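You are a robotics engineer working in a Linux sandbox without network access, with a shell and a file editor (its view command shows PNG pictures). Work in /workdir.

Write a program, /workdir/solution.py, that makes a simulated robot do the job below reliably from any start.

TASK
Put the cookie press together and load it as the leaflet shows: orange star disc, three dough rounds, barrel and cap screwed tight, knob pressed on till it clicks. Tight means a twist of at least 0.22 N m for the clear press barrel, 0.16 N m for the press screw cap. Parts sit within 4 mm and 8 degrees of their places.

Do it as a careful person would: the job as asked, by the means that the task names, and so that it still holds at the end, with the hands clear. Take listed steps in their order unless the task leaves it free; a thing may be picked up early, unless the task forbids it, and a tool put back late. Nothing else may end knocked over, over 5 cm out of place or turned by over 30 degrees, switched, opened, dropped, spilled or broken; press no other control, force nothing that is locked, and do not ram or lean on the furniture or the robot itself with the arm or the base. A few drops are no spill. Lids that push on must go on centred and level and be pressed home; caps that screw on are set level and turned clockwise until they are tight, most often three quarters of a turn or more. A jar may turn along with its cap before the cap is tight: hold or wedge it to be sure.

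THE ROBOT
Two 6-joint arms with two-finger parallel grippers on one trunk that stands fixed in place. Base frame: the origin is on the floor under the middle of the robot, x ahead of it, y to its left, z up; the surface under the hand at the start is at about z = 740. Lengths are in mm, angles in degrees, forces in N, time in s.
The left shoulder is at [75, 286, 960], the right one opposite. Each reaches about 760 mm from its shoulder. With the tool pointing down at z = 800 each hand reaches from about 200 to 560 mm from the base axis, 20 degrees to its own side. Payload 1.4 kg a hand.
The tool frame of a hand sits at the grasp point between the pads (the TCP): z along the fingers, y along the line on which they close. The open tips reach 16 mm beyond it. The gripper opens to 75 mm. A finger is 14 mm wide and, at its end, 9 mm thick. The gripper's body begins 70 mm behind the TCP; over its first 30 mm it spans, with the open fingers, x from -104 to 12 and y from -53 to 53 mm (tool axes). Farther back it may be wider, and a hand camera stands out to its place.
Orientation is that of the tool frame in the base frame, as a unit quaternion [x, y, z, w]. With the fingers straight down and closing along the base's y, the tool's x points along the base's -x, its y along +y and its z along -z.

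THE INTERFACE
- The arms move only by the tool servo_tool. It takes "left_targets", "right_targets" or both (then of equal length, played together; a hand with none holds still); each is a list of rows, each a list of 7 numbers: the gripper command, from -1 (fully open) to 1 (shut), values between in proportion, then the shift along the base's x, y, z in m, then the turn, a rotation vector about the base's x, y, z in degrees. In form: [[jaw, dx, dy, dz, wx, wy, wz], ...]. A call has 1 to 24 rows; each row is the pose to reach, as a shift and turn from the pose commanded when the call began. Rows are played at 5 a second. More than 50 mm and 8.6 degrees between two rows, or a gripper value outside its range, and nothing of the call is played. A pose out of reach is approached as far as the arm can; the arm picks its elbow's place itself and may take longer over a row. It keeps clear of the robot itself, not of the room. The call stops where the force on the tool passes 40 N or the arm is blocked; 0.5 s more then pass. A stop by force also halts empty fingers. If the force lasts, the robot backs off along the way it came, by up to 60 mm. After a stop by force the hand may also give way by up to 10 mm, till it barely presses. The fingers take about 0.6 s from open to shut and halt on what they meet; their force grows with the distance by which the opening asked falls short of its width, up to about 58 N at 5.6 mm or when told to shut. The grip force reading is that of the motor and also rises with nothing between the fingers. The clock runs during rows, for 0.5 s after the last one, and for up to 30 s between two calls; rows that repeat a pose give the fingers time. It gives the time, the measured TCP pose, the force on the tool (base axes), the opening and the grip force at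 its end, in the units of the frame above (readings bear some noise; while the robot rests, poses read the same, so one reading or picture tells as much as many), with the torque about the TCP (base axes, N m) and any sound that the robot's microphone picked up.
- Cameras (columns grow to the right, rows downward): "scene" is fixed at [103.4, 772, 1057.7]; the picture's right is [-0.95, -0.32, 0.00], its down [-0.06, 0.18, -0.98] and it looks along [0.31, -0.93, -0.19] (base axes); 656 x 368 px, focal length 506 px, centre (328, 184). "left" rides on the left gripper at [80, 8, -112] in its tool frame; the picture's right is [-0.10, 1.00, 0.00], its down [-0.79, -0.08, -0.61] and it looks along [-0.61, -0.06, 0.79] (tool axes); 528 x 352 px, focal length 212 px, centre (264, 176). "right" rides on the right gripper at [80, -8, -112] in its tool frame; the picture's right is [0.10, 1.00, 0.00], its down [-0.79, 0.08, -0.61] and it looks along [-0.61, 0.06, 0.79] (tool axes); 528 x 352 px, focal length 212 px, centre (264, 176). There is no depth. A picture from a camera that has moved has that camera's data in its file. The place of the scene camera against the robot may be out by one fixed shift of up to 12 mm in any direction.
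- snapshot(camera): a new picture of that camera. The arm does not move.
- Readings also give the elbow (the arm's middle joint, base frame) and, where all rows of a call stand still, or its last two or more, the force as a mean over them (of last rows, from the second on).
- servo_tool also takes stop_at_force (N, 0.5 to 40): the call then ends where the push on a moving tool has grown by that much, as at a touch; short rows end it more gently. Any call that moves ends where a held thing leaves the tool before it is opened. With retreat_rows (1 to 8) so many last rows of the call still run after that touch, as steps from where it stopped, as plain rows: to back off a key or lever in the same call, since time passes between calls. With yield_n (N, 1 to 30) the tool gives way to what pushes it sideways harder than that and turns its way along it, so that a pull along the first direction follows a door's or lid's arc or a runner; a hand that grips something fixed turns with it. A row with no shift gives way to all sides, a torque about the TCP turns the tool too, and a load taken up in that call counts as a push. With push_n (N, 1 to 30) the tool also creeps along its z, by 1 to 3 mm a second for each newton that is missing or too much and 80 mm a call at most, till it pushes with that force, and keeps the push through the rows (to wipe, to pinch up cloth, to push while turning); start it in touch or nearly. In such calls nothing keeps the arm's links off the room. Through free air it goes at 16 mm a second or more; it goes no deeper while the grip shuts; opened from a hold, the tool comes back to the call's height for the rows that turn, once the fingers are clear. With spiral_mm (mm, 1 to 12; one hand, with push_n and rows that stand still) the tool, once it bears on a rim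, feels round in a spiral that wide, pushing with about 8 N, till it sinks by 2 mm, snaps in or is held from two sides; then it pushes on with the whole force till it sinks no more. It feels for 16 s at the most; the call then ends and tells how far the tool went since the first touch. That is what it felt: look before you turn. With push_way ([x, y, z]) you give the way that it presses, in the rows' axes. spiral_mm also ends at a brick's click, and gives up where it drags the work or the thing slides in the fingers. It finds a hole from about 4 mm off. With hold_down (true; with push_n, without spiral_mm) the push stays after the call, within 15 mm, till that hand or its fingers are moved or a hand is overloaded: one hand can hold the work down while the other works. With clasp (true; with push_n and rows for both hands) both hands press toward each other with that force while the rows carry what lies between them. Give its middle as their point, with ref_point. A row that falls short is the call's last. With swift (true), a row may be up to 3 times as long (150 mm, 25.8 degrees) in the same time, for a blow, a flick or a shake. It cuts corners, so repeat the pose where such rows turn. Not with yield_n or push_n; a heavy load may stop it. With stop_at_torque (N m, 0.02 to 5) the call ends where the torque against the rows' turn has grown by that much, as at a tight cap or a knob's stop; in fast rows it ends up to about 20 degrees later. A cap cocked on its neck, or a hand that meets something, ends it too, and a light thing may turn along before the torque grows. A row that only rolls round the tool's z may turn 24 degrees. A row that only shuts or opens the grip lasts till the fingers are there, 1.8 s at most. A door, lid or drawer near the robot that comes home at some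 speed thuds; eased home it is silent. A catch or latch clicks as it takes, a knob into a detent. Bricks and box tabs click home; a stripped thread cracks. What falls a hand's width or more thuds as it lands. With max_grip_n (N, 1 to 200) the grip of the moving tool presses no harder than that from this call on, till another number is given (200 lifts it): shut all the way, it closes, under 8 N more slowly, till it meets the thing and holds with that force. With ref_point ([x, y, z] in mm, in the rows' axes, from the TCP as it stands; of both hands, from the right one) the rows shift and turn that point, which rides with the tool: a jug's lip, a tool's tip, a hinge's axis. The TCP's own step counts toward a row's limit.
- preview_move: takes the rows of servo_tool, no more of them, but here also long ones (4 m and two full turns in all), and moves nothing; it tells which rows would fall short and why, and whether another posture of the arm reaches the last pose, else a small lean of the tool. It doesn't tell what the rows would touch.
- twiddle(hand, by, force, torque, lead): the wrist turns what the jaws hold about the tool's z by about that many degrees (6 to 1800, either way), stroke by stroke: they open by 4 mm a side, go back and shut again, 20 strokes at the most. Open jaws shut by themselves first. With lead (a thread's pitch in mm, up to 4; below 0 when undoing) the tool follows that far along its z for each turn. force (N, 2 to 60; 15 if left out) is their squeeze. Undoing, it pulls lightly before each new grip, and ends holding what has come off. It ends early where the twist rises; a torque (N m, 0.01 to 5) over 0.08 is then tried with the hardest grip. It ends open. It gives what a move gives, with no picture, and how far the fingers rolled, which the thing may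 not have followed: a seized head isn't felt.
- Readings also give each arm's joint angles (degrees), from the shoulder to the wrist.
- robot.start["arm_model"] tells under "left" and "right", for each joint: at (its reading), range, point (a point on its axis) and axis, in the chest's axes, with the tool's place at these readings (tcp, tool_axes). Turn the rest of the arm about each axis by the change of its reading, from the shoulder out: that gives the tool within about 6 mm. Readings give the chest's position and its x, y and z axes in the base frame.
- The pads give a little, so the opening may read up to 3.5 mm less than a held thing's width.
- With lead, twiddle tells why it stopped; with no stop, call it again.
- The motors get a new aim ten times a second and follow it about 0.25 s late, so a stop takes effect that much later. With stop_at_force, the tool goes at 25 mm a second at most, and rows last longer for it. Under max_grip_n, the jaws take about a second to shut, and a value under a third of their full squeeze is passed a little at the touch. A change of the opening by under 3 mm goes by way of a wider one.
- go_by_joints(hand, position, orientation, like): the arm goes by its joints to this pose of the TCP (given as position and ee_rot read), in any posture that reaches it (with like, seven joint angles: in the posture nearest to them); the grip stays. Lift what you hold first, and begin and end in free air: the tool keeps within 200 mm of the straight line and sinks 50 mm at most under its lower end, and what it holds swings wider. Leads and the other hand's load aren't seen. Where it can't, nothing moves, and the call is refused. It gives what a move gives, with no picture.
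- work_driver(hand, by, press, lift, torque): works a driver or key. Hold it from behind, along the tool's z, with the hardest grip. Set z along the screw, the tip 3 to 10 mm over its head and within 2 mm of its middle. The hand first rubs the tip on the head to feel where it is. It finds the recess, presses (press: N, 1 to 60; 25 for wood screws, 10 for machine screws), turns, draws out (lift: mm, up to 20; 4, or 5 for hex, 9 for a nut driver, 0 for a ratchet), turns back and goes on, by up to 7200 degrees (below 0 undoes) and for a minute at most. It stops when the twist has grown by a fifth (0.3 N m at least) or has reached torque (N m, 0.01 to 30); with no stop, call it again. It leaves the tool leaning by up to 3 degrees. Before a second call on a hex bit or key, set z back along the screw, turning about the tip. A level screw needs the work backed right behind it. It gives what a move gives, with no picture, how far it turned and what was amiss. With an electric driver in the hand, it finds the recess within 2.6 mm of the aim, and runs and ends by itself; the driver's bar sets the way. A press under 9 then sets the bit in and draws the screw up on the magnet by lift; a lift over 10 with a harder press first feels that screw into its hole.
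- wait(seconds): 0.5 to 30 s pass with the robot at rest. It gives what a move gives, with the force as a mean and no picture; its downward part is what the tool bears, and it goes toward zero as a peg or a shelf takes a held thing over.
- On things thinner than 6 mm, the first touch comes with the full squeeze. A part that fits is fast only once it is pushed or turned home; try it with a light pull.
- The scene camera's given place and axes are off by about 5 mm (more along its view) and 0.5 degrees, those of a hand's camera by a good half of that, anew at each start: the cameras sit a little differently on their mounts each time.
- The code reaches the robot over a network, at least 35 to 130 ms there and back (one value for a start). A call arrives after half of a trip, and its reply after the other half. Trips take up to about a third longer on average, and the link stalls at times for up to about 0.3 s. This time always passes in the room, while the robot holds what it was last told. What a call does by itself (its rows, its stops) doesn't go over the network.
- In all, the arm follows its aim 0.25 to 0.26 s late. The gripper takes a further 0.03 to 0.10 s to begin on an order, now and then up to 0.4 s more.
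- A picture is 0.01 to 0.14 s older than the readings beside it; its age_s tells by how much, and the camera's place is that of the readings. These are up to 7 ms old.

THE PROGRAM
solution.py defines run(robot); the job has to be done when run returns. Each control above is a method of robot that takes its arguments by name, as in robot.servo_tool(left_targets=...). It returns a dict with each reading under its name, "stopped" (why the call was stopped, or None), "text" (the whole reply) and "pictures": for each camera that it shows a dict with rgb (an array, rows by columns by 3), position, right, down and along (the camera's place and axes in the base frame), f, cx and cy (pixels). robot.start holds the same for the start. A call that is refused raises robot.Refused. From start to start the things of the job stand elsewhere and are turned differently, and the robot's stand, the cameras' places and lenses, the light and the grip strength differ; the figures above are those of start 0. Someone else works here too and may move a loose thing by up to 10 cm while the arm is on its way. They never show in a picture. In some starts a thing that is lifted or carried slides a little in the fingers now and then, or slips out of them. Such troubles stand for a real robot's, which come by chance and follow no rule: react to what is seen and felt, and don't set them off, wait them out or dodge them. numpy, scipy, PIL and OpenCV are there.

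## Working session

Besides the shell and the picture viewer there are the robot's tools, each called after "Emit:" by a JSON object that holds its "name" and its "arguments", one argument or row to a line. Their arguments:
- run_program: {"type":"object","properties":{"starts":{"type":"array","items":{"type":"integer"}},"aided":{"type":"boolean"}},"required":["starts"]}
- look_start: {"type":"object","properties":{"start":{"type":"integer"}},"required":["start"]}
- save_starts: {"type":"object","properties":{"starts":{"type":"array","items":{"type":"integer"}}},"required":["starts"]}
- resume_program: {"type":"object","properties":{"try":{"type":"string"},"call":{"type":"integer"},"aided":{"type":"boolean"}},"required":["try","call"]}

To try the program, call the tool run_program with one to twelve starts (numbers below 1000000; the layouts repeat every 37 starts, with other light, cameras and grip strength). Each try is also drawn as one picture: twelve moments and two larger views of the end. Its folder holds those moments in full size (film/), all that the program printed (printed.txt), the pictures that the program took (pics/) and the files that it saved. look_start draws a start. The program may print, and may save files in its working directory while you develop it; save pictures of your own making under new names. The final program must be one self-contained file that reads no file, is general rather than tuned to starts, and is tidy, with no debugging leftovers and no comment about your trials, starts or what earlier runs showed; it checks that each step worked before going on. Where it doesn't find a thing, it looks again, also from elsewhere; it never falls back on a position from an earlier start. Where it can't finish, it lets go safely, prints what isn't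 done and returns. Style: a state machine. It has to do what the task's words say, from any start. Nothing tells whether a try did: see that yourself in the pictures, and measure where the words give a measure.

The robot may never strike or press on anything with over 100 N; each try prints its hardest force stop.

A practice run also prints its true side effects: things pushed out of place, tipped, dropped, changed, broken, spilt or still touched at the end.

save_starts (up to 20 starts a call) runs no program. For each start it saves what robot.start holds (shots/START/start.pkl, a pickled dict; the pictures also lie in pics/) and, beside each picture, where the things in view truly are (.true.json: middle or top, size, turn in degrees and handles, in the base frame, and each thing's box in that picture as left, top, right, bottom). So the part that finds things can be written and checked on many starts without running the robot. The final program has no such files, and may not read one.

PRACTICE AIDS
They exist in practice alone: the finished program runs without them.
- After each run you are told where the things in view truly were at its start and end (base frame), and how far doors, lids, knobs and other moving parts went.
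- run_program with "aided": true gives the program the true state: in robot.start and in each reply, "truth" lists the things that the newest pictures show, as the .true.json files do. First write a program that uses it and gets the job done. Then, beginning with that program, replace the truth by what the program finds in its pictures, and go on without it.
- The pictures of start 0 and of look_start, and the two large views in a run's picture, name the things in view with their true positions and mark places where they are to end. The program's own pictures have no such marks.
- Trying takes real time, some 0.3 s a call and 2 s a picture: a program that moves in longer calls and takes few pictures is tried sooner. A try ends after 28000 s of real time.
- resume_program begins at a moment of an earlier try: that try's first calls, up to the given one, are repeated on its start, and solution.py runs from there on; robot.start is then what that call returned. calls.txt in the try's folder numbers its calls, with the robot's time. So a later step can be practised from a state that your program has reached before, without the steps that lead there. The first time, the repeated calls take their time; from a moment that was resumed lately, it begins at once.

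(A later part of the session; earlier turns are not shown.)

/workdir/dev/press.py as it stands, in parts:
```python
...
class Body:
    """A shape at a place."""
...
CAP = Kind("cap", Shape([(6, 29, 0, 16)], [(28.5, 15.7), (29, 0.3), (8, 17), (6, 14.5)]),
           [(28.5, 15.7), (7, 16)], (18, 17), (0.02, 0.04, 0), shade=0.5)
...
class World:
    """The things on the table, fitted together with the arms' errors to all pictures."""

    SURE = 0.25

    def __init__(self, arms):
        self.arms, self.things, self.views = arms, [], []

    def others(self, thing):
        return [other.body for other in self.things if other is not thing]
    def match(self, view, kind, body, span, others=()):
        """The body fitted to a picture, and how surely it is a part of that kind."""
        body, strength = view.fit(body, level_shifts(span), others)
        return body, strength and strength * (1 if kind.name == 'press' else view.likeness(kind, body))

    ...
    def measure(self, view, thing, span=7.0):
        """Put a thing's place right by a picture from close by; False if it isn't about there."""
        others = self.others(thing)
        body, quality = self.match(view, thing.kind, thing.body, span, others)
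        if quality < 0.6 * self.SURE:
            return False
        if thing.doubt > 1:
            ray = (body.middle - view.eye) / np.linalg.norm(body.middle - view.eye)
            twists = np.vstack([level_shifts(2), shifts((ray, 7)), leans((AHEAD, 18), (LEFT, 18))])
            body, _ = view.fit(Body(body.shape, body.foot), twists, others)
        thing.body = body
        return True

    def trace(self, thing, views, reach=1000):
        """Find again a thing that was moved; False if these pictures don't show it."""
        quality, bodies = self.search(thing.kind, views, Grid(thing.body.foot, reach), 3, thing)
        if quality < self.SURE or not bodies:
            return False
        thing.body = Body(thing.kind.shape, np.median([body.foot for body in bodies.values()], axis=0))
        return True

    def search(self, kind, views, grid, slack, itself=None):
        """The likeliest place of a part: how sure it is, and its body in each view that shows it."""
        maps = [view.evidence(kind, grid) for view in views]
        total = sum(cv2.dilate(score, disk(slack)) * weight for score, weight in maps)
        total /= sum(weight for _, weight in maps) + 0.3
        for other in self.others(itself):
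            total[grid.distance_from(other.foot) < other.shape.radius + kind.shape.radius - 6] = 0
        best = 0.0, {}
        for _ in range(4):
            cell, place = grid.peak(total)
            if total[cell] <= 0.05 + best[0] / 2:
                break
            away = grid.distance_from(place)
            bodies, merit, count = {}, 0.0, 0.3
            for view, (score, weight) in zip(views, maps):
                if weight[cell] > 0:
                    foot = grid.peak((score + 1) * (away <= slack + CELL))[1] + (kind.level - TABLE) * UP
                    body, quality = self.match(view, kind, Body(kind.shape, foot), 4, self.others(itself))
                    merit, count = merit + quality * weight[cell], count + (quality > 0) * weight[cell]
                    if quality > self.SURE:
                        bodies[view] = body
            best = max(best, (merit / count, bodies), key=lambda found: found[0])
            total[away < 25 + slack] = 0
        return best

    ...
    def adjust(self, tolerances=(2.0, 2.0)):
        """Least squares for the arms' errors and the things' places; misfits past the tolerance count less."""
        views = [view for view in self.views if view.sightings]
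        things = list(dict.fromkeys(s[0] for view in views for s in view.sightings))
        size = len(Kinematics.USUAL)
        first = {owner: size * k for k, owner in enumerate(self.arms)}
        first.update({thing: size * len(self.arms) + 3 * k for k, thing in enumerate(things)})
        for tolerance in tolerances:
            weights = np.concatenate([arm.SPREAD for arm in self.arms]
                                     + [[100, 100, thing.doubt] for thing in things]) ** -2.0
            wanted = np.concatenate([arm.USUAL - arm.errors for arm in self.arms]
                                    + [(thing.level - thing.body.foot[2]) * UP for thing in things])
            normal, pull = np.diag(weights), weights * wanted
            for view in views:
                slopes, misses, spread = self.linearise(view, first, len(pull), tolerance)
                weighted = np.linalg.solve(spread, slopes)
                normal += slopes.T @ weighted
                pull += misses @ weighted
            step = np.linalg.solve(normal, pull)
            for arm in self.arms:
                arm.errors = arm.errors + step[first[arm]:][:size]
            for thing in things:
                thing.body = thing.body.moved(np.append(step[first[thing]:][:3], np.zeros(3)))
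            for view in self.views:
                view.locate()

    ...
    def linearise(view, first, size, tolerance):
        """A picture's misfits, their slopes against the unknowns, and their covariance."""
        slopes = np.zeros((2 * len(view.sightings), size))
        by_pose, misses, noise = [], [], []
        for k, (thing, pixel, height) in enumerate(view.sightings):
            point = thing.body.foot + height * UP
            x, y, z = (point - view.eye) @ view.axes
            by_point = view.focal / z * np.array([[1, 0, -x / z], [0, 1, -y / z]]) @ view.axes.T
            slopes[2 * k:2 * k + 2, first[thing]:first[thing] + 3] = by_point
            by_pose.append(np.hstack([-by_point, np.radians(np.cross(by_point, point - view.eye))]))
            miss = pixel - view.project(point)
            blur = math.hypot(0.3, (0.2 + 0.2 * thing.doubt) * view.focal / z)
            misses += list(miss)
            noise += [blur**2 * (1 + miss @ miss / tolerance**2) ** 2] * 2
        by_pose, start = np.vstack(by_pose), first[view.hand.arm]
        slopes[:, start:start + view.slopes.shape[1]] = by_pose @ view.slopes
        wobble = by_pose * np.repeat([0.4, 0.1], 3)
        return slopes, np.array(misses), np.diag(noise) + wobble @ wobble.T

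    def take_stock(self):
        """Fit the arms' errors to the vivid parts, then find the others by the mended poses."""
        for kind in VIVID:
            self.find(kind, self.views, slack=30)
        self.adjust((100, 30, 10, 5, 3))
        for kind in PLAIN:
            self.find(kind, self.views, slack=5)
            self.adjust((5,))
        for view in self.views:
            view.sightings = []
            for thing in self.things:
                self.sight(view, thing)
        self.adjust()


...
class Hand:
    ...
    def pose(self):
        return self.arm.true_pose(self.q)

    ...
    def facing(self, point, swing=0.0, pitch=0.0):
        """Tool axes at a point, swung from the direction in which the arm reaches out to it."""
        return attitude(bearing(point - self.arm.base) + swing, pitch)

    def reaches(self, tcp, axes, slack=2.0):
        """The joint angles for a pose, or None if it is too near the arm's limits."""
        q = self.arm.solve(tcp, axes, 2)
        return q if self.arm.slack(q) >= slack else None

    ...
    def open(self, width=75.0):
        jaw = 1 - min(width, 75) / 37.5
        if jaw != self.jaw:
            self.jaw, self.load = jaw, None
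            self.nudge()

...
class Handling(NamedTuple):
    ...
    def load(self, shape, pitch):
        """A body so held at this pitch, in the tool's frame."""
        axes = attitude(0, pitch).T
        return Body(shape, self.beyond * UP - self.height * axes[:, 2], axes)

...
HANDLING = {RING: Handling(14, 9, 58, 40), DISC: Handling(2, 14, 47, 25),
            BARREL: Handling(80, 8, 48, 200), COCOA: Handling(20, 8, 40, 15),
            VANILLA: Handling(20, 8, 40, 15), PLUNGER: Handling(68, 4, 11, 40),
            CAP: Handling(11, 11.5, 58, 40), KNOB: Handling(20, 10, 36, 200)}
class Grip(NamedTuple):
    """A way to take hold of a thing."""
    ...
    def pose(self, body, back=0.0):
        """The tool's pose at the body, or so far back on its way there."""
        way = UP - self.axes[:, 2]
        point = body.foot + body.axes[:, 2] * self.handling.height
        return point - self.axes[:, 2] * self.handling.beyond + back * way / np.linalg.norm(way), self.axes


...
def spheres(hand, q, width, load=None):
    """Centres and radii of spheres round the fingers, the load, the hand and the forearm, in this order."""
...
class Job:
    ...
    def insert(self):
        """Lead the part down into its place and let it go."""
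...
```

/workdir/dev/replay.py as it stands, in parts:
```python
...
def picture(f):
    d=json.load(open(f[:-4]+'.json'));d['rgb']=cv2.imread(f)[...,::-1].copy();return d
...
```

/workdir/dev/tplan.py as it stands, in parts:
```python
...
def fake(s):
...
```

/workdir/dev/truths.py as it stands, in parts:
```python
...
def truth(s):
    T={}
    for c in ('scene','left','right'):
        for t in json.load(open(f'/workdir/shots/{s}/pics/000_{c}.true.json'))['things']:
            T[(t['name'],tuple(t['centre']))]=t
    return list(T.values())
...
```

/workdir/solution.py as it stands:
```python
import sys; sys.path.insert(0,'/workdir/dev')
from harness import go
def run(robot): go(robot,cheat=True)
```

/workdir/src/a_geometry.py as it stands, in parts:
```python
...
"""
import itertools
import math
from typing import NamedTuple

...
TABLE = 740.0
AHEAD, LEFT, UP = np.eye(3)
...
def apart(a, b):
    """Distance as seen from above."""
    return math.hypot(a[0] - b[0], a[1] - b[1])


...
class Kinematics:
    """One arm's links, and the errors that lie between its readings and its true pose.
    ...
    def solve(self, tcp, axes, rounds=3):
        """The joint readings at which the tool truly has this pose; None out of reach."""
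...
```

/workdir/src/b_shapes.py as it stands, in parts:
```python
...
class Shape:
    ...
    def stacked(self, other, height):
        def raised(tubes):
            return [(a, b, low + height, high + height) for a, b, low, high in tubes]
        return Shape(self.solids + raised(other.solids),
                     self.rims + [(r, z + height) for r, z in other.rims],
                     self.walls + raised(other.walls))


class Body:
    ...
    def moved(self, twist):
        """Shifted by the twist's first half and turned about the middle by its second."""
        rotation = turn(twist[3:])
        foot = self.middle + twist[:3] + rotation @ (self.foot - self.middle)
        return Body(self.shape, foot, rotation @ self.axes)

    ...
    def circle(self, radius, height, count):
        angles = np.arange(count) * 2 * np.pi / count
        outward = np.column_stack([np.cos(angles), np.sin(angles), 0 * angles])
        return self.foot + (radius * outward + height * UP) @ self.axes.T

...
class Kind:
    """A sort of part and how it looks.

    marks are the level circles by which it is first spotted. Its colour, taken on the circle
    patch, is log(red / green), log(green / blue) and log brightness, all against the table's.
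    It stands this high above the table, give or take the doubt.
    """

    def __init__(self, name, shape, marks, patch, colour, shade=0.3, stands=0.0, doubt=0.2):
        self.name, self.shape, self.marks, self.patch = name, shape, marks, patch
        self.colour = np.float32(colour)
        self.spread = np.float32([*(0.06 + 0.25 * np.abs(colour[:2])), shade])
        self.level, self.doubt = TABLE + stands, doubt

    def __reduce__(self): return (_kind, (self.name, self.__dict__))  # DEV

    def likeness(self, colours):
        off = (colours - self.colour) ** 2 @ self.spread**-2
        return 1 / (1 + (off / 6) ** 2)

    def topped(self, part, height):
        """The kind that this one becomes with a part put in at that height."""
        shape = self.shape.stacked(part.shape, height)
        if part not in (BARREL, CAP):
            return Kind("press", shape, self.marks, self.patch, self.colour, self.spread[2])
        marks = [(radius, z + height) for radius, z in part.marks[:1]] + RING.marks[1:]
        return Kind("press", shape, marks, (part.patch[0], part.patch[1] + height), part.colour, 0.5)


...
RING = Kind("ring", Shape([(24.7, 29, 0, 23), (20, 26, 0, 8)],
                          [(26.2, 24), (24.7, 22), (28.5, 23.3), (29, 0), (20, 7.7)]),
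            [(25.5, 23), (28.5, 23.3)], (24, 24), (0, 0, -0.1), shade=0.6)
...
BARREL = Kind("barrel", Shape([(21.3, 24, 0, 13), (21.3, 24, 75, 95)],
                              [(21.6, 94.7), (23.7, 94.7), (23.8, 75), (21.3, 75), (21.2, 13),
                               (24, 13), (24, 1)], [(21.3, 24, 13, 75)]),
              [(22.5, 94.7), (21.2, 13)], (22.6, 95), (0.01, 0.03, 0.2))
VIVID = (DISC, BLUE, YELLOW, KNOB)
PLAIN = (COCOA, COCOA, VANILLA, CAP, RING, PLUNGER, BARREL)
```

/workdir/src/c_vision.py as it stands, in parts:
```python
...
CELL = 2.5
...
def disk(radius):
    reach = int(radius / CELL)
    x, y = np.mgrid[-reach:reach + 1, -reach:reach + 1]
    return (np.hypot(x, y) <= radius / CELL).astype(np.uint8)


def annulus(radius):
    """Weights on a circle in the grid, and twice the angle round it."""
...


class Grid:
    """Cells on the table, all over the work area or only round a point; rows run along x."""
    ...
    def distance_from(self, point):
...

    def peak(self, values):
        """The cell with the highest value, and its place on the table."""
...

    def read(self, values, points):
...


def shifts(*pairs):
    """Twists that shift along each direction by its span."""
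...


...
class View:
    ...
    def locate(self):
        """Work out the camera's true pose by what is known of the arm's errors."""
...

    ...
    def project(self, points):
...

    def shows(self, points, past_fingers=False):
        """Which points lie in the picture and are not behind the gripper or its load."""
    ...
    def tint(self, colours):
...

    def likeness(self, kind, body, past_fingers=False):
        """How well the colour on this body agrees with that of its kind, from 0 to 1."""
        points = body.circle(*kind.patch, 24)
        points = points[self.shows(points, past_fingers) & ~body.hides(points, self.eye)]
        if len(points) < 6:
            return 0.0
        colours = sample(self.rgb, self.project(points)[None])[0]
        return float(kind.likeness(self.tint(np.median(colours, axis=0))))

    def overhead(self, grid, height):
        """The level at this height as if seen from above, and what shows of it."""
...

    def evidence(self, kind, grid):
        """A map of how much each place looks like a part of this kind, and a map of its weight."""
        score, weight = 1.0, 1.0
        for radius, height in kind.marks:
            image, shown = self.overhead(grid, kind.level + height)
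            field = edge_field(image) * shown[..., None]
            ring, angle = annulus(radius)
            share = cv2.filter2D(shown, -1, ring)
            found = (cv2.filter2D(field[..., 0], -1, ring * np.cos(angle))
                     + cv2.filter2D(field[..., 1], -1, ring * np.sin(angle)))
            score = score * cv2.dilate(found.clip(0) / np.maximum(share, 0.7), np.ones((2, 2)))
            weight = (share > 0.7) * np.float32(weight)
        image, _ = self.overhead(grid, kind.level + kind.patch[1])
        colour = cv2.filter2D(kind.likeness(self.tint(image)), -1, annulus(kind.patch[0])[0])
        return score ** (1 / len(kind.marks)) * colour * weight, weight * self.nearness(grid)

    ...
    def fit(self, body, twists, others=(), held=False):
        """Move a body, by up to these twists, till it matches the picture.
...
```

```bash
cd /workdir; cat runs/016_start0/solution.py; cat runs/016_start0/printed.txt | cut -c1-200; cat runs/015_start0/printed.txt | cut -c1-150 | tail -30; cat runs/017_start0/printed.txt | tail -8 | cut -c1-200
```

```text
import sys; sys.path.insert(0,'/workdir/dev')
from xarm import *
def run(robot):
    rb=Rec(robot);L=XArm(rb,'left');R=XArm(rb,'right');R.jaw=1-72/37.5
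    try:
        def show(t): R.tell(t);tr(rb.last,'cap','foot ring')
        c=cen(rb.snapshot(camera='right'),'foot ring')[:2]
        for y0 in (70,20):
            R.grip(72)
            T=tool(y0)
            R.go([*c,R.true()[0][2]],T);R.go([*c,857],T,fine=2);R.grip(0);show('grip')
            for f in (10,20,30,30):
                R.rel(push_n=f,hold=2,hold_down=True);show('push')
            for j in range(5):
                R.rel([0,0,0],[0,0,-4],push_n=30,hold=1,hold_down=True);show('turn')
            c=cen(rb.last,'foot ring')[:2]
    finally: rb.save()
7 t450.6 grip r p[318.1 -50.5 857.8] z[-0.1  0. ] yaw70.1 F[-0.3 -0.4 -0.3] T[-0.01  0.04  0.01] w56.4 g57.5  
    screcap [317, -50, 845] y-72 t0 z836-854 | footrin [317, -51, 752] y-143 t0 z740-764
8 t451.7 push r p[318.1 -50.2 857.3] z[0.2 0.2] yaw70.1 F[0.4 1.4 5.8] T[ 0.    0.15 -0.01] w56.4 g57.8  {'right_still pressing with': 10}
    screcap [317, -51, 845] y-71 t0 z836-854 | footrin [317, -51, 752] y-143 t0 z740-764
9 t452.9 push r p[318.2 -50.3 856.5] z[0.3 0.4] yaw70.0 F[ 1.7  3.2 12.9] T[-0.04  0.35 -0.01] w56.4 g57.7  {'right_still pressing with': 20}
    screcap [317, -51, 845] y-71 t1 z836-854 | footrin [317, -51, 752] y-143 t0 z740-764
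10 t454.1 push r p[318.8 -49.9 855.1] z[0.8 0.8] yaw69.9 F[ 1.7  2.1 18.5] T[-0.07  0.41 -0.06] w56.6 g57.4  {'right_still pressing with': 30}
    screcap [317, -51, 845] y-71 t0 z836-853 | footrin [317, -50, 752] y-143 t0 z740-764
11 t455.2 push r p[318.3 -49.5 854.4] z[1.1 1.1] yaw69.9 F[-0.4  0.2 24.5] T[0.02 0.23 0.  ] w56.6 g57.7  {'right_still pressing with': 30}
    screcap [317, -50, 845] y-71 t0 z836-853 | footrin [317, -50, 752] y-143 t0 z740-764
12 t456.2 turn r p[318.8 -49.7 852.1] z[1.7 0.9] yaw66.1 F[-2.1 -1.1 25.2] T[ 0.2   0.17 -0.01] w55.6 g52.9  {'right_still pressing with': 30}
    screcap [317, -50, 845] y-71 t0 z836-853 | footrin [317, -50, 752] y-143 t0 z740-764
13 t457.1 turn r p[318.9 -49.7 851.8] z[1.7 1.1] yaw63.4 F[-0.2  0.  28. ] T[-0.11  0.5   0.11] w55.6 g53.1  {'right_still pressing with': 30}
    screcap [317, -50, 845] y-74 t0 z836-853 | footrin [317, -50, 752] y-143 t0 z740-764
14 t458.1 turn r p[318.8 -49.7 851.5] z[1.7 1.1] yaw59.8 F[-0.8  0.4 28.1] T[-0.07  0.27  0.2 ] w55.6 g53.1  {'right_still pressing with': 30}
    screcap [317, -50, 845] y-77 t0 z836-853 | footrin [317, -50, 752] y-143 t0 z740-764
15 t459.1 turn r p[318.8 -49.9 851.3] z[2.  1.2] yaw56.0 F[-1.3 -0.1 28.3] T[-0.13  0.27  0.21] w55.6 g52.4  {'right_still pressing with': 30}
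    screcap [317, -50, 845] y-81 t0 z836-853 | footrin [317, -50, 752] y-143 t0 z740-764
16 t460.0 turn r p[318.3 -50.8 850.4] z[1.9 1.3] yaw52.8 F[-0.1  0.1 29.7] T[-0.02  0.37  0.26] w55.5 g52.7  {'right_still pressing with': 30}
    screcap [317, -50, 845] y-84 t0 z836-853 | footrin [317, -50, 752] y-143 t0 z740-764
22 t466.8 grip r p[316.9 -50.  857.4] z[ 0.1 -0.1] yaw20.0 F[ 0.9  0.3 -0.1] T[0.07 0.03 0.  ] w55.2 g58.2  {'stops so far': '1, the hardest at 40 N'}
    screcap [317, -50, 845] y-84 t0 z836-853 | footrin [317, -50, 752] y-144 t0 z740-764
23 t467.9 push r p[316.9 -49.8 856.5] z[ 0.1 -0.1] yaw20.0 F[3.2 2.1 5.8] T[0.08 0.03 0.  ] w55.2 g57.6  {'right_still pressing with': 10, 'stops so far': '1, the hardest at 40 N'}
    screcap [317, -50, 845] y-84 t0 z836-853 | footrin [317, -50, 752] y-144 t0 z740-764
24 t469.1 push r p[316.6 -50.1 856.1] z[0.3 0.2] yaw20.0 F[ 2.7  2.1 12. ] T[-0.28  0.21  0.  ] w55.2 g58.0  {'right_still pressing with': 20, 'stops so far': '1, the hardest at 40 N'}
    screcap [317, -50, 845] y-84 t0 z836-853 | footrin [317, -50, 752] y-144 t0 z740-764
25 t470.3 push r p[316.5 -49.8 855. ] z[0.7 0.4] yaw20.1 F[ 1.5  1.5 19.2] T[-0.52  0.09  0.  ] w55.2 g57.8  {'right_still pressing with': 30, 'stops so far': '1, the hardest at 40 N'}
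    screcap [317, -50, 845] y-84 t0 z836-853 | footrin [317, -50, 752] y-144 t0 z740-764
26 t471.4 push r p[317.3 -50.5 854.4] z[1.  0.6] yaw20.0 F[-1.9 -1.2 25.5] T[-0.53  0.02 -0.02] w55.2 g58.0  {'right_still pressing with': 30, 'stops so far': '1, the hardest at 40 N'}
    screcap [317, -50, 845] y-84 t0 z836-853 | footrin [317, -50, 752] y-144 t0 z740-764
27 t472.4 turn r p[317.8 -50.8 854.1] z[1.4 0.8] yaw18.0 F[ 1.7  0.5 27.9] T[-0.53  0.14  0.38] w55.2 g58.1  {'right_still pressing with': 30, 'stops so far': '1, the hardest at 40 N'}
    screcap [317, -50, 845] y-86 t0 z836-853 | footrin [318, -50, 752] y-145 t0 z740-764
28 t473.4 turn r p[318.1 -50.3 853.7] z[1.7 1. ] yaw14.3 F[-2.  -2.5 27.4] T[-0.26 -0.25  0.23] w55.2 g57.9  {'right_still pressing with': 30, 'stops so far': '1, the hardest at 40 N'}
    screcap [318, -50, 845] y-90 t0 z836-853 | footrin [318, -50, 752] y-148 t0 z740-764
29 t474.4 turn r p[318.  -50.5 853.1] z[1.8 1.1] yaw10.4 F[ 0.6 -1.3 28.7] T[-0.64  0.03  0.28] w55.2 g57.4  {'right_still pressing with': 30, 'stops so far': '1, the hardest at 40 N'}
    screcap [319, -50, 845] y-93 t0 z836-853 | footrin [319, -50, 752] y-150 t0 z740-764
30 t475.3 turn r p[318.2 -50.2 852.9] z[1.9 1. ] yaw6.4 F[-0.4 -1.5 31. ] T[-0.63 -0.04  0.29] w55.2 g57.5  {'right_still pressing with': 30, 'stops so far': '1, the hardest at 40 N'}
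    screcap [319, -50, 845] y-97 t0 z836-853 | footrin [319, -50, 752] y-152 t0 z740-764
31 t476.3 turn r p[318.7 -49.7 852.6] z[1.9 1.3] yaw2.6 F[-0.5 -1.7 29. ] T[-0.59  0.08  0.27] w55.2 g58.0  {'right_still pressing with': 30, 'stops so far': '1, the hardest at 40 N'}
    screcap [320, -50, 845] y-101 t0 z836-853 | footrin [320, -49, 752] y-155 t0 z740-764
29 t388.2 turn r p[301.9 -42.3 858.2] z[1.4 1.2] yaw67.6 F[-1.1 -0.8  9.2] T[-0.14  0.21  0.05] w56.9 g58.2  
    screcap [300, -44, 847] y9 t1 z838-857 | footrin [302, -43, 752] y43 t1 z740-765
30 t390.0 turn r p[304.3 -42.1 857.7] z[2.  1.2] yaw26.7 F[ 2.5  0.5 10.6] T[-0.31  0.02  0.08] w56.9 g57.9  
    screcap [302, -44, 847] y-32 t0 z838-855 | footrin [302, -44, 752] y42 t0 z740-764
31 t391.6 turn r p[303.6 -45.6 857.7] z[1.6 1.1] yaw-13.2 F[ 0.2 -1.7 10.4] T[-0.48 -0.05  0.08] w56.9 g57.8  
    screcap [301, -46, 847] y-72 t1 z837-856 | footrin [302, -44, 753] y42 t1 z740-766
37 t401.2 grip r p[302.8 -43.6 858.7] z[0.3 0.4] yaw107.1 F[ 0.6  0.5 -0.5] T[-0.02  0.06  0.01] w57.0 g58.5  
    screcap [302, -44, 846] y-72 t0 z838-855 | footrin [302, -44, 752] y42 t0 z740-764
39 t404.4 turn r p[303.  -45.4 857.9] z[1.2 1. ] yaw67.4 F[2.1 2.4 9.8] T[-0.15  0.24  0.07] w57.0 g57.5  
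    screcap [301, -46, 846] y-111 t1 z837-855 | footrin [303, -45, 752] y39 t1 z740-765
40 t406.2 turn r p[304.2 -44.7 857.3] z[1.8 1.2] yaw27.3 F[3.  3.  8.4] T[-0.34  0.03  0.14] w57.0 g57.8  
    screcap [303, -45, 846] y-152 t0 z837-854 | footrin [303, -45, 752] y38 t0 z740-764
41 t408.0 turn r p[303.1 -47.4 857.5] z[1.6 1.3] yaw-13.0 F[ 1.4 -0.2 10.9] T[-0.45  0.    0.06] w57.0 g57.9  
    screcap [302, -48, 846] y168 t2 z836-855 | footrin [303, -46, 753] y38 t1 z740-766
47 t417.4 grip r p[303.5 -44.2 859.4] z[0.1 0.3] yaw107.1 F[-0.8 -0.8 -0.5] T[-0.01 -0.07  0.03] w56.8 g57.9  
    screcap [303, -45, 845] y168 t0 z837-854 | footrin [303, -45, 752] y38 t0 z740-764
49 t420.1 turn r p[303.7 -45.7 858.4] z[1.3 0.9] yaw67.8 F[ 0.3 -0.3  8.9] T[-0.06  0.27  0.07] w56.8 g58.0  
    screcap [302, -47, 845] y129 t1 z836-854 | footrin [303, -46, 752] y36 t1 z740-765
50 t422.7 turn r p[306.5 -47.5 857.9] z[1.9 1. ] yaw27.3 F[-1.6 -1.6  8.6] T[-0.28 -0.13  0.18] w56.8 g58.3  
    screcap [304, -48, 845] y89 t0 z836-853 | footrin [304, -48, 752] y14 t0 z740-764
51 t424.5 turn r p[309.4 -52.1 858.8] z[2.6 0.2] yaw-13.4 F[ 4.4 -1.5 11. ] T[-0.47  0.05  0.16] w56.8 g58.0  
    screcap [309, -53, 845] y47 t1 z836-855 | footrin [311, -52, 753] y-26 t1 z740-766
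57 t434.2 grip r p[311.1 -51.1 857.7] z[-0.2  0.3] yaw107.1 F[ 0.3  0.2 -0.5] T[-0.03  0.03  0.02] w57.1 g57.7  
    screcap [310, -52, 845] y48 t0 z836-854 | footrin [311, -52, 752] y-25 t0 z740-764
59 t438.1 turn r p[303.4 -58.9 856.6] z[-0.5 -0.1] yaw67.8 F[-2.7 -1.1  7.9] T[0.13 0.11 0.07] w57.1 g58.2  
    screcap [301, -60, 845] y9 t0 z836-853 | footrin [301, -60, 752] y-64 t0 z740-764
60 t440.7 turn r p[304.5 -49.6 856.5] z[-0.2  0.3] yaw27.2 F[-1.5  0.2  9.9] T[-0.03  0.04  0.12] w57.1 g57.6  
    screcap [300, -49, 845] y-31 t0 z836-853 | footrin [300, -50, 752] y-104 t0 z740-764
61 t442.4 turn r p[317.9 -48.  856.3] z[1.3 0.3] yaw-12.8 F[ 1.4  0.1 12.1] T[-0.31  0.18  0.06] w57.1 g58.7  
    screcap [314, -47, 845] y-71 t0 z836-853 | footrin [314, -47, 752] y-143 t0 z740-764
35 t512.7 push 16 l p[319.2 -47.7 932.9] z[ 0.9 -1.7] yaw42.3 F[ 0.5  0.4 12.7] T[0.39 0.06 0.02] w34.1 g57.9  {'stops so far': '2, the hardest at 40 N'}
    preskno [318, -47, 918] y159 t2 z903-933 | presplu [319, -48, 869] y-27 t2 z823-915
36 t514.1 push 20 l p[318.8 -46.8 932.1] z[ 1.  -2.2] yaw42.3 F[-0.6  2.3 14.4] T[ 0.48  0.12 -0.03] w34.1 g57.6  {'stops so far': '2, the hardest at 40 N'}
    preskno [318, -46, 918] y159 t2 z903-933 | presplu [319, -48, 869] y-27 t2 z823-915
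37 t515.4 push 25 l p[318.2 -47.7 931.3] z[ 0.7 -2.9] yaw42.4 F[-0.4  1.9 19.1] T[0.58 0.15 0.01] w34.0 g57.9  {'stops so far': '2, the hardest at 40 N'}
    preskno [317, -47, 918] y159 t2 z903-933 | presplu [318, -48, 869] y-26 t2 z823-915
38 t516.8 push 30 l p[317.1 -48.4 930.4] z[ 0.6 -4.2] yaw42.4 F[-0.3  4.7 23.2] T[ 0.69  0.33 -0.01] w34.0 g57.7  {'stops so far': '2, the hardest at 40 N'}
    preskno [316, -48, 918] y160 t3 z903-933 | presplu [318, -49, 869] y-26 t2 z823-915
```

```bash
cd /workdir/dev; cat truths.py; python3 - <<'E'
from truths import truth
import numpy as np
for s in range(37):
    T=truth(s);o=[]
    for t in T:
        if any(k in t['name'] for k in('dough','press')) and 'leaflet' not in t['name'] and 'foot_top_z' in t and (t['foot_top_z'][0]!=740 or t.get('tilt')): o.append((t['name'][:12],t['centre'],t['foot_top_z'],t.get('tilt')))
    if o: print(s,o)
print({t['name'] for s in range(37) for t in truth(s)})
import pickle
R,C=pickle.load(open('/workdir/runs/021_start1/recs.pkl','rb'))
for r in R:
    if r['tag']=='look' and 45<r['n']<125:
        print(r['n'],r['state'],[(t['name'][:9],t['centre'],t['tilt']) for t in r['truth'] if any(k in t['name'] for k in('orange','barrel','ring'))])
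E
```

```text
import json,glob,pickle
import numpy as np
def truth(s):
    T={}
    for c in ('scene','left','right'):
        for t in json.load(open(f'/workdir/shots/{s}/pics/000_{c}.true.json'))['things']:
            T[(t['name'],tuple(t['centre']))]=t
    return list(T.values())
if __name__=='__main__':
  short={'press foot ring':'ring','orange star disc':'disc','cocoa dough round':'co','vanilla dough round':'va','press plunger':'pl','clear press barrel':'bar','press screw cap':'cap','red press knob':'knob','small white board':'board','wooden disc rest':'rest'}
  for s in range(40):
    T=truth(s)
    o=[]
    for n,k in short.items():
        for t in T:
            if t['name']==n: o.append(f"{k}({t['centre'][0]:.0f},{t['centre'][1]:.0f},{t['foot_top_z'][0]:.0f}"+(f",y{t['yaw']:.0f}" if k in('board','rest') else '')+(f" T{t['tilt']}" if t['tilt'] else '')+")")
    print(s,' '.join(o))
  print({t['name'] for s in range(40) for t in truth(s)})
1 [('cocoa dough ', [277.0, -237.0, 755.0], [739.0, 772.0], 12)]
3 [('cocoa dough ', [377.0, -202.0, 758.0], [746.0, 770.0], 0), ('cocoa dough ', [473.0, -230.0, 758.0], [746.0, 770.0], 0)]
4 [('vanilla doug', [309.0, -210.0, 755.0], [738.0, 772.0], 11)]
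5 [('cocoa dough ', [337.0, -139.0, 758.0], [746.0, 770.0], 0), ('cocoa dough ', [487.0, -149.0, 758.0], [746.0, 770.0], 0)]
7 [('cocoa dough ', [272.0, -275.0, 756.0], [739.0, 772.0], 13), ('vanilla doug', [298.0, -196.0, 758.0], [746.0, 770.0], 0)]
8 [('cocoa dough ', [241.0, -112.0, 756.0], [738.0, 773.0], 13)]
9 [('vanilla doug', [373.0, -182.0, 755.0], [739.0, 771.0], 11)]
10 [('vanilla doug', [507.0, -119.0, 756.0], [738.0, 774.0], 15)]
11 [('cocoa dough ', [271.0, -58.0, 755.0], [738.0, 772.0], 11)]
12 [('cocoa dough ', [304.0, -41.0, 755.0], [739.0, 771.0], 11)]
13 [('vanilla doug', [431.0, -7.0, 758.0], [746.0, 770.0], 0)]
14 [('cocoa dough ', [559.0, -261.0, 757.0], [739.0, 775.0], 18)]
16 [('cocoa dough ', [423.0, -21.0, 758.0], [746.0, 770.0], 0)]
17 [('cocoa dough ', [235.0, -244.0, 755.0], [739.0, 772.0], 12)]
18 [('cocoa dough ', [377.0, -138.0, 755.0], [739.0, 772.0], 12)]
19 [('cocoa dough ', [478.0, 28.0, 758.0], [746.0, 770.0], 0), ('vanilla doug', [307.0, 14.0, 755.0], [739.0, 772.0], 12), ('cocoa dough ', [383.0, -36.0, 756.0], [739.0, 772.0], 13)]
20 [('vanilla doug', [464.0, -86.0, 756.0], [738.0, 773.0], 13)]
21 [('vanilla doug', [251.0, -82.0, 758.0], [736.0, 779.0], 21)]
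22 [('vanilla doug', [325.0, -85.0, 755.0], [738.0, 772.0], 11), ('cocoa dough ', [408.0, -89.0, 758.0], [746.0, 770.0], 0)]
25 [('cocoa dough ', [500.0, -212.0, 758.0], [746.0, 770.0], 0)]
26 [('cocoa dough ', [279.0, -127.0, 755.0], [738.0, 773.0], 12)]
27 [('cocoa dough ', [291.0, -104.0, 756.0], [738.0, 773.0], 12)]
28 [('cocoa dough ', [361.0, -4.0, 758.0], [746.0, 770.0], 0)]
29 [('cocoa dough ', [339.0, -79.0, 758.0], [746.0, 770.0], 0)]
30 [('cocoa dough ', [281.0, -49.0, 758.0], [746.0, 770.0], 0)]
32 [('vanilla doug', [322.0, -149.0, 758.0], [746.0, 770.0], 0)]
33 [('cocoa dough ', [391.0, -154.0, 758.0], [746.0, 770.0], 0)]
35 [('cocoa dough ', [422.0, -90.0, 758.0], [746.0, 770.0], 0)]
36 [('vanilla doug', [378.0, -2.0, 758.0], [746.0, 770.0], 0)]
{'small white board', 'vanilla dough round', 'green carton', 'red divider strip', 'yellow flower disc', 'yellow carton', 'pink cookie mailer right inner wall', 'cocoa dough round', 'press screw cap', 'blue clover disc', 'pink cookie mailer right front ear', 'clear press barrel', 'wooden disc rest', 'orange star disc', 'red press knob', 'brown carton', 'clear gift box', 'pink cookie mailer front wall', 'press foot ring', 'pink cookie mailer right wall top', 'press plunger', 'clear square lid', 'pink cookie mailer right outer wall'}
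50 insert [('press foo', [346.0, -60.0, 752.0], 0), ('orange st', [347.0, -60.0, 772.0], 0), ('clear pre', [507.0, -277.0, 787.0], 0)]
54 inspect [('press foo', [346.0, -60.0, 752.0], 0), ('orange st', [347.0, -60.0, 750.0], 0), ('clear pre', [507.0, -277.0, 787.0], 0)]
57 fetch [('press foo', [346.0, -60.0, 752.0], 0), ('orange st', [347.0, -60.0, 750.0], 0), ('clear pre', [507.0, -277.0, 787.0], 0)]
61 fetch [('press foo', [346.0, -60.0, 752.0], 0), ('orange st', [347.0, -60.0, 750.0], 0), ('clear pre', [507.0, -277.0, 787.0], 0)]
63 fetch [('press foo', [346.0, -60.0, 752.0], 0), ('orange st', [347.0, -60.0, 750.0], 0), ('clear pre', [508.0, -276.0, 788.0], 0)]
66 fetch [('press foo', [346.0, -60.0, 752.0], 0), ('orange st', [347.0, -60.0, 750.0], 0), ('clear pre', [507.0, -277.0, 838.0], 0)]
68 line_up [('press foo', [346.0, -60.0, 752.0], 0), ('orange st', [347.0, -60.0, 750.0], 0), ('clear pre', [347.0, -60.0, 857.0], 1)]
70 line_up [('press foo', [346.0, -60.0, 752.0], 0), ('orange st', [347.0, -60.0, 750.0], 0), ('clear pre', [347.0, -60.0, 831.0], 1)]
72 insert [('press foo', [346.0, -60.0, 752.0], 0), ('orange st', [347.0, -60.0, 750.0], 0), ('clear pre', [346.0, -60.0, 819.0], 1)]
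78 inspect [('press foo', [347.0, -60.0, 752.0], 0), ('orange st', [347.0, -60.0, 750.0], 0), ('clear pre', [347.0, -60.0, 805.0], 0)]
81 run_down [('press foo', [347.0, -60.0, 752.0], 0), ('orange st', [347.0, -60.0, 750.0], 0), ('clear pre', [347.0, -60.0, 805.0], 0)]
84 run_down [('press foo', [347.0, -60.0, 752.0], 0), ('orange st', [347.0, -60.0, 750.0], 0), ('clear pre', [347.0, -60.0, 805.0], 0)]
94 run_down [('press foo', [345.0, -67.0, 752.0], 0), ('orange st', [345.0, -67.0, 750.0], 0), ('clear pre', [345.0, -67.0, 803.0], 0)]
96 run_down [('press foo', [345.0, -67.0, 752.0], 0), ('orange st', [345.0, -67.0, 750.0], 0), ('clear pre', [345.0, -67.0, 803.0], 0)]
99 run_down [('press foo', [345.0, -67.0, 752.0], 0), ('orange st', [345.0, -67.0, 750.0], 0), ('clear pre', [345.0, -67.0, 803.0], 0)]
109 tighten [('press foo', [347.0, -74.0, 752.0], 0), ('orange st', [347.0, -74.0, 750.0], 0), ('clear pre', [347.0, -74.0, 802.0], 0)]
111 tighten [('press foo', [347.0, -74.0, 752.0], 0), ('orange st', [347.0, -74.0, 750.0], 0), ('clear pre', [347.0, -74.0, 802.0], 0)]
114 tighten [('press foo', [347.0, -74.0, 752.0], 0), ('orange st', [347.0, -74.0, 750.0], 0), ('clear pre', [347.0, -74.0, 802.0], 0)]
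116 tighten [('press foo', [346.0, -74.0, 752.0], 0), ('orange st', [346.0, -74.0, 751.0], 0), ('clear pre', [346.0, -74.0, 802.0], 0)]
119 tighten [('press foo', [356.0, -72.0, 752.0], 0), ('orange st', [357.0, -72.0, 750.0], 0), ('clear pre', [356.0, -72.0, 802.0], 0)]
121 tighten [('press foo', [356.0, -72.0, 752.0], 0), ('orange st', [357.0, -72.0, 750.0], 0), ('clear pre', [356.0, -72.0, 802.0], 0)]
```

```bash
cd /workdir/dev; python3 - <<'E'
import pickle
for run in('019_start0','019_start1','020_start0','020_start1'):
  R,C=pickle.load(open(f'/workdir/runs/{run}/recs.pkl','rb'));last=None
  for r in R:
    if r['tag']=='look':
        o=[(t['name'][:6],[int(x) for x in t['centre']],t['tilt']) for t in r['truth'] if any(k in t['name'] for k in('orange','barrel','ring'))]
        if r['state'] in('insert','inspect','run_down') and o!=last: print(run,r['n'],r['state'],o);last=o
E
python3 - <<'E'
import sys; sys.path.insert(0,'/workdir/dev')
from tplan import *
for s in (2,):
    T=truth(s)
    print([(t['name'],t['centre']) for t in T if t['name'] in N])
J=fake(2);h=J.hands[1]
for p in range(0,70,5):
    r=300
    while h.reaches(*(lambda f:Grip(h,h.facing(f,0,p),HANDLING[CAP]).pose(Body(CAP.shape,f)))(np.array([60+r+1,-300,740.])),0.5) is not None: r+=1
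    f=np.array([60+r,-300,740.]);g=Grip(h,h.facing(f,0,p),HANDLING[CAP]);q=h.reaches(*g.pose(Body(CAP.shape,f)),0)
    c,rad=spheres(h,q,75);lo=c[:,2]-rad-740
    print(p,r,np.round(q),'finger low %.1f body low %.1f'%(lo[:30].min(),lo[30:].min()))
E
```

```text
019_start0 65 insert [('press ', [332, -54, 752], 0), ('orange', [332, -56, 774], 2), ('clear ', [401, -227, 787], 0)]
019_start0 69 inspect [('press ', [330, -52, 752], 0), ('orange', [331, -54, 754], 19), ('clear ', [401, -227, 787], 0)]
019_start1 51 insert [('press ', [346, -60, 752], 0), ('orange', [346, -61, 776], 0), ('clear ', [507, -277, 787], 0)]
019_start1 55 inspect [('press ', [346, -60, 752], 0), ('orange', [346, -61, 750], 0), ('clear ', [507, -277, 787], 0)]
020_start0 67 insert [('press ', [334, -52, 752], 0), ('orange', [335, -52, 769], 0), ('clear ', [401, -227, 787], 0)]
020_start0 71 inspect [('press ', [334, -52, 752], 0), ('orange', [334, -51, 750], 0), ('clear ', [401, -227, 787], 0)]
020_start0 89 insert [('press ', [334, -52, 752], 0), ('orange', [334, -51, 750], 0), ('clear ', [335, -48, 814], 0)]
020_start0 95 inspect [('press ', [334, -52, 752], 0), ('orange', [334, -51, 750], 0), ('clear ', [299, -90, 782], 106)]
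[('press foot ring', [522.0, 28.0, 752.0]), ('orange star disc', [558.0, 171.0, 760.0]), ('cocoa dough round', [410.0, -169.0, 752.0]), ('vanilla dough round', [499.0, -175.0, 752.0]), ('cocoa dough round', [435.0, 88.0, 752.0]), ('press plunger', [744.0, 221.0, 785.0]), ('clear press barrel', [676.0, 58.0, 787.0]), ('press screw cap', [745.0, -153.0, 748.0]), ('red press knob', [490.0, 244.0, 754.0]), ('yellow flower disc', [478.0, 170.0, 760.0]), ('blue clover disc', [638.0, 171.0, 760.0])]
0 490 [ 0. 82. 18. 79. 90.  0.] finger low 6.5 body low 81.5
5 512 [ 0. 83. 17. 74. 90.  0.] finger low 6.2 body low 81.6
10 534 [ 0. 82. 18. 69. 90.  0.] finger low 6.0 body low 81.0
15 556 [ 0. 81. 20. 63. 90.  0.] finger low 5.7 body low 79.7
20 579 [ 0. 83. 17. 59. 90.  0.] finger low 5.4 body low 75.7
25 601 [ 0. 83. 18. 53. 90.  0.] finger low 5.2 body low 65.1
30 622 [ 0. 82. 21. 45. 90.  0.] finger low 4.9 body low 54.0
35 643 [ 0. 83. 21. 39. 90.  0.] finger low 4.7 body low 42.3
40 664 [ 0. 86. 17. 35. 90.  0.] finger low 4.5 body low 30.2Traceback (most recent call last):
  File "<stdin>", line 11, in <module>
  File "/workdir/dev/press.py", line 905, in spheres
    tcp, axes, (_, elbow, wrist, knuckle) = hand.arm.chain(q)
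                                            ~~~~~~~~~~~~~~^^^
  File "/workdir/dev/press.py", line 80, in chain
    plane = about(2, -s * q[0])
                          ~^^^
TypeError: 'NoneType' object is not subscriptable
```

```bash
cd /workdir; cp -r src /workdir/tmp/src_ctx3; cat > src/d_world.py <<'E'
# ---------------------------------------------------------------- what stands where

class Thing:
    """A part, the level on which it should stand, and how far that is in doubt."""

    def __init__(self, kind, body):
        self.kind, self.body = kind, body
        self.level, self.doubt = kind.level, kind.doubt


def level_shifts(span):
    return shifts((AHEAD, span), (LEFT, span))


def cheapest(entries):
    return min(entries, key=lambda entry: entry[0])


class World:
    """The things on the table, fitted together with the arms' errors to all pictures."""

    SURE = 0.25

    def __init__(self, arms):
        self.arms, self.things, self.views = arms, [], []

    def others(self, thing):
        return [other.body for other in self.things if other is not thing]

    @staticmethod
    def match(view, kind, body, span, others=()):
        """The body fitted to a picture, and how surely it is a part of that kind."""
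        body, strength = view.fit(body, level_shifts(span), others)
        return body, strength and strength * view.likeness(kind, body)

    def sight(self, view):
        """Note where in a picture the things show that are still at their places."""
        view.sightings = []
        for thing in self.things:
            body, quality = self.match(view, thing.kind, thing.body, 4, self.others(thing))
            if quality > self.SURE:
                view.sightings.append((thing, view.project(body.middle), body.shape.height / 2))

    def learn(self, view):
        """Mend the arms' errors and the things' places by one more picture."""
        self.sight(view)
        self.views.append(view)
        self.adjust()

    def unpin(self, thing):
        """Part a thing that moves from the pictures of its old place."""
        former = copy.copy(thing)
        for view in self.views:
            view.sightings = [(former if seen is thing else seen, *rest) for seen, *rest in view.sightings]

    def measure(self, view, thing):
        """Put a thing's place right by a picture from close by; False if it isn't about there."""
        body, quality = self.match(view, thing.kind, thing.body, 7, self.others(thing))
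        if quality < self.SURE:
            return False
        if apart(body.foot, thing.body.foot) > 4:
            self.unpin(thing)
        thing.body = body
        return True

    def trace(self, thing, views, reach=1000):
        """Find again a thing that was moved; False if these pictures don't show it."""
        grid = Grid(thing.body.foot, reach)
        levels = np.arange(TABLE, thing.kind.level + 1, 9)
        quality, bodies = max((self.search(thing.kind, level, views, grid, 3, thing) for level in levels),
                              key=lambda found: found[0])
        if quality < self.SURE or not bodies:
            return False
        self.unpin(thing)
        thing.body = Body(thing.kind.shape, np.median([body.foot for body in bodies.values()], axis=0))
        thing.level = thing.body.foot[2]
        return True

    def search(self, kind, level, views, grid, slack, itself=None):
        """The likeliest place of a part: how sure it is, and its body in each view that shows it."""
        maps = [view.evidence(kind, level, grid) for view in views]
        total = sum(cv2.dilate(score, disk(slack)) * weight for score, weight in maps)
        total /= sum(weight for _, weight in maps) + 0.3
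        for other in self.others(itself):
            total[grid.distance_from(other.foot) < other.shape.radius + kind.shape.radius - 6] = 0
        best = 0.0, {}
        for _ in range(4):
            cell, place = grid.peak(total)
            if total[cell] <= 0.05 + best[0] / 2:
                break
            away = grid.distance_from(place)
            bodies, merit, count = {}, 0.0, 0.3
            for view, (score, weight) in zip(views, maps):
                if weight[cell] > 0:
                    foot = grid.peak((score + 1) * (away <= slack + CELL))[1] + (level - TABLE) * UP
                    body, quality = self.match(view, kind, Body(kind.shape, foot), 4, self.others(itself))
                    merit, count = merit + quality * weight[cell], count + (quality > 0) * weight[cell]
                    if quality > self.SURE:
                        bodies[view] = body
            best = max(best, (merit / count, bodies), key=lambda found: found[0])
            total[away < 25 + slack] = 0
        return best

    def find(self, kind, slack):
        """Search all pictures for a part and enter it among the things, if it shows."""
        quality, bodies = self.search(kind, kind.level, self.views, Grid(), slack)
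        if quality > 0.8 * self.SURE and bodies:
            thing = Thing(kind, Body(kind.shape, np.median([body.foot for body in bodies.values()], axis=0)))
            self.things.append(thing)
            for view, body in bodies.items():
                view.sightings.append((thing, view.project(body.middle), body.shape.height / 2))

    def adjust(self, tolerances=(2.0, 2.0)):
        """Least squares for the arms' errors and the things' places; misfits past the tolerance count less."""
        views = [view for view in self.views if view.sightings]
        things = list(dict.fromkeys(s[0] for view in views for s in view.sightings))
        size = len(Kinematics.USUAL)
        first = {owner: size * k for k, owner in enumerate(self.arms)}
        first.update({thing: size * len(self.arms) + 3 * k for k, thing in enumerate(things)})
        for tolerance in tolerances:
            weights = np.concatenate([arm.SPREAD for arm in self.arms]
                                     + [[100, 100, thing.doubt] for thing in things]) ** -2.0
            wanted = np.concatenate([arm.USUAL - arm.errors for arm in self.arms]
                                    + [(thing.level - thing.body.foot[2]) * UP for thing in things])
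            normal, pull = np.diag(weights), weights * wanted
            for view in views:
                slopes, misses, spread = self.linearise(view, first, len(pull), tolerance)
                weighted = np.linalg.solve(spread, slopes)
                normal += slopes.T @ weighted
                pull += misses @ weighted
            step = np.linalg.solve(normal, pull)
            for arm in self.arms:
                arm.errors = arm.errors + step[first[arm]:][:size]
            for thing in things:
                thing.body = thing.body.moved(np.append(step[first[thing]:][:3], np.zeros(3)))
            for view in self.views:
                view.locate()

    @staticmethod
    def linearise(view, first, size, tolerance):
        """A picture's misfits, their slopes against the unknowns, and their covariance."""
        slopes = np.zeros((2 * len(view.sightings), size))
        by_pose, misses, noise = [], [], []
        for k, (thing, pixel, height) in enumerate(view.sightings):
            point = thing.body.foot + height * UP
            x, y, z = (point - view.eye) @ view.axes
            by_point = view.focal / z * np.array([[1, 0, -x / z], [0, 1, -y / z]]) @ view.axes.T
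            slopes[2 * k:2 * k + 2, first[thing]:first[thing] + 3] = by_point
            by_pose.append(np.hstack([-by_point, np.radians(np.cross(by_point, point - view.eye))]))
            miss = pixel - view.project(point)
            blur = math.hypot(0.3, (0.2 + 0.2 * thing.doubt) * view.focal / z)
            misses += list(miss)
            noise += [blur**2 * (1 + miss @ miss / tolerance**2) ** 2] * 2
        by_pose, start = np.vstack(by_pose), first[view.hand.arm]
        slopes[:, start:start + view.slopes.shape[1]] = by_pose @ view.slopes
        wobble = by_pose * np.repeat([0.4, 0.1], 3)
        return slopes, np.array(misses), np.diag(noise) + wobble @ wobble.T

    def missing(self):
        return list((Counter(VIVID + PLAIN) - Counter(thing.kind for thing in self.things)).elements())

    def take_stock(self):
        """Fit the arms' errors to the vivid parts, then find the others by the mended poses."""
        self.things = []
        for view in self.views:
            view.sightings = []
        for kind in VIVID:
            self.find(kind, 30)
        self.adjust((100, 30, 10, 5, 3))
        for kind in self.missing():
            self.find(kind, 5)
            self.adjust((5,))
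        for view in self.views:
            self.sight(view)
        self.adjust()


E
python3 - <<'E'
import re
def sub(f,a,b,n=1):
    s=open(f).read();assert a in s,(f,a);open(f,'w').write(s.replace(a,b) if n==0 else s.replace(a,b,n))
sub('src/a_geometry.py','import itertools\nimport math\n','import copy\nimport itertools\nimport math\nfrom collections import Counter\n')
f='src/b_shapes.py'
sub(f,'''        shape = self.shape.stacked(part.shape, height)
        if part not in (BARREL, CAP):
            return Kind("press", shape, self.marks, self.patch, self.colour, self.spread[2])
        marks = [(radius, z + height) for radius, z in part.marks[:1]] + RING.marks[1:]
        return Kind("press", shape, marks, (part.patch[0], part.patch[1] + height), part.colour, 0.5)
''','''        radius, z = part.marks[0]
        marks = [(radius, z + height), RING.marks[1]] if part in (BARREL, CAP) else self.marks
        return Kind("press", self.shape.stacked(part.shape, height), marks)
''')
sub(f,'def __init__(self, name, shape, marks, patch, colour, shade','def __init__(self, name, shape, marks, patch=None, colour=(0, 0, 0), shade')
sub(f,'''    patch, is log(red / green), log(green / blue) and log brightness, all against the table's.
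    It stands''','''    patch if it has one, is log(red / green), log(green / blue) and log brightness, all against
    the table's. It stands''')
f='src/c_vision.py'
sub(f,'''        points = body.circle(*kind.patch, 24)
''','''        if kind.patch is None:
            return 1.0
        points = body.circle(*kind.patch, 24)
''')
sub(f,'def evidence(self, kind, grid):','def evidence(self, kind, level, grid):')
sub(f,'''score, weight = 1.0, 1.0''','''score, weight, colour = 1.0, 1.0, 1.0''')
sub(f,'self.overhead(grid, kind.level + height)','self.overhead(grid, level + height)')
sub(f,'''        image, _ = self.overhead(grid, kind.level + kind.patch[1])
        colour = cv2.filter2D(kind.likeness(self.tint(image)), -1, annulus(kind.patch[0])[0])
''','''        if kind.patch:
            image, _ = self.overhead(grid, level + kind.patch[1])
            colour = cv2.filter2D(kind.likeness(self.tint(image)), -1, annulus(kind.patch[0])[0])
''')
E
python3 - <<'E'
import sys; sys.path.insert(0,'/workdir/dev')
from truths import truth
for a,b in((0,37),(2,39)):
    A={t['name']:t['centre'] for t in truth(a)};B={t['name']:t['centre'] for t in truth(b)}
    print([(k[:8],A[k],B.get(k)) for k in list(A)[:5]])
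E
```

```text
[('press fo', [264.0, -4.0, 752.0], [264.0, -4.0, 752.0]), ('orange s', [335.0, 92.0, 760.0], [335.0, 92.0, 760.0]), ('cocoa do', [279.0, -217.0, 752.0], [279.0, -217.0, 752.0]), ('vanilla ', [561.0, 133.0, 752.0], [561.0, 133.0, 752.0]), ('press pl', [548.0, -55.0, 785.0], [548.0, -55.0, 785.0])]
[('press fo', [522.0, 28.0, 752.0], [522.0, 28.0, 752.0]), ('orange s', [558.0, 171.0, 760.0], [558.0, 171.0, 760.0]), ('cocoa do', [435.0, 88.0, 752.0], [435.0, 88.0, 752.0]), ('vanilla ', [499.0, -175.0, 752.0], [499.0, -175.0, 752.0]), ('press pl', [744.0, 221.0, 785.0], [744.0, 221.0, 785.0])]
```

```bash
cd /workdir/dev; python3 - <<'E'
import pickle
R,C=pickle.load(open(f'/workdir/runs/021_start1/recs.pkl','rb'))
for n,st,name,k,o in C:
    if 115<=n<=120: print(n,name,{a:b for a,b in o.items() if a not in('truth',) and ('right' in a and any(x in a for x in('width','force','position')) or not a.startswith(('left','right','chest')))})
E
python3 -c "
import sys; sys.path.insert(0,'/workdir/dev')
import pickle
R,C=pickle.load(open(f'/workdir/runs/021_start1/recs.pkl','rb'))
print([ (n,[r[1:4] for r in k['right_targets']]) for n,st,name,k,o in C if n in(117,118)])"; cat /workdir/runs/021_start1/printed.txt | tail -20
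```

```text
115 servo_tool {'stopped': None, 't': 184.6, 'right_position': [351.6, -81.8, 845.2], 'right_wrist_force': [0.0, 0.7, 0.5], 'right_mean force': [0.26, 0.27, 0.8], 'right_gripper_width': 46.3, 'right_gripper_force': 57.2}
116 snapshot {'stopped': None, 'taken': ''}
117 servo_tool {'stopped': None, 't': 185.9, 'right_position': [349.5, -84.6, 850.7], 'right_wrist_force': [-2.9, -2.8, -2.3], 'right_gripper_width': 46.3, 'right_gripper_force': 56.8}
118 servo_tool {'stopped': 'stopped in row 5 (right hand): the held thing left the tool; the commanded pose is now the measured one', 't': 188.0, 'right_position': [354.1, -80.5, 898.5], 'right_wrist_force': [0.2, 0.6, 0.1], 'right_gripper_width': 0.2, 'right_gripper_force': 43.3, 'stopped in row 5 (right hand)': 'the held thing left the tool; the commanded pose is now the measured one'}
119 snapshot {'stopped': None, 'taken': ''}
120 servo_tool {'stopped': None, 't': 192.4, 'right_position': [316.9, -213.0, 963.2], 'right_wrist_force': [1.7, 0.3, -0.3], 'right_gripper_width': 0.2, 'right_gripper_force': 43.7}
[(117, [[4.01051283228071e-05, -6.681394605324442e-05, 0.005947499111156162], [8.021025664567106e-05, -0.00013362789210647464, 0.011894998222312323], [8.021025664567106e-05, -0.00013362789210647464, 0.011894998222312323]]), (118, [[0.0005130340363907636, 0.000749297186141078, 0.011247319058068228], [0.001026068072781527, 0.001498594372282156, 0.022494638116136455], [0.0015391021091722904, 0.0022478915584232197, 0.03374195717420457], [0.002052136145563054, 0.002997188744564298, 0.0449892762322728], [0.002052136145563054, 0.002997188744564298, 0.0449892762322728]])]
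insert: the left arm can't reach far enough
done 5 t 399.9 cpu 44
```

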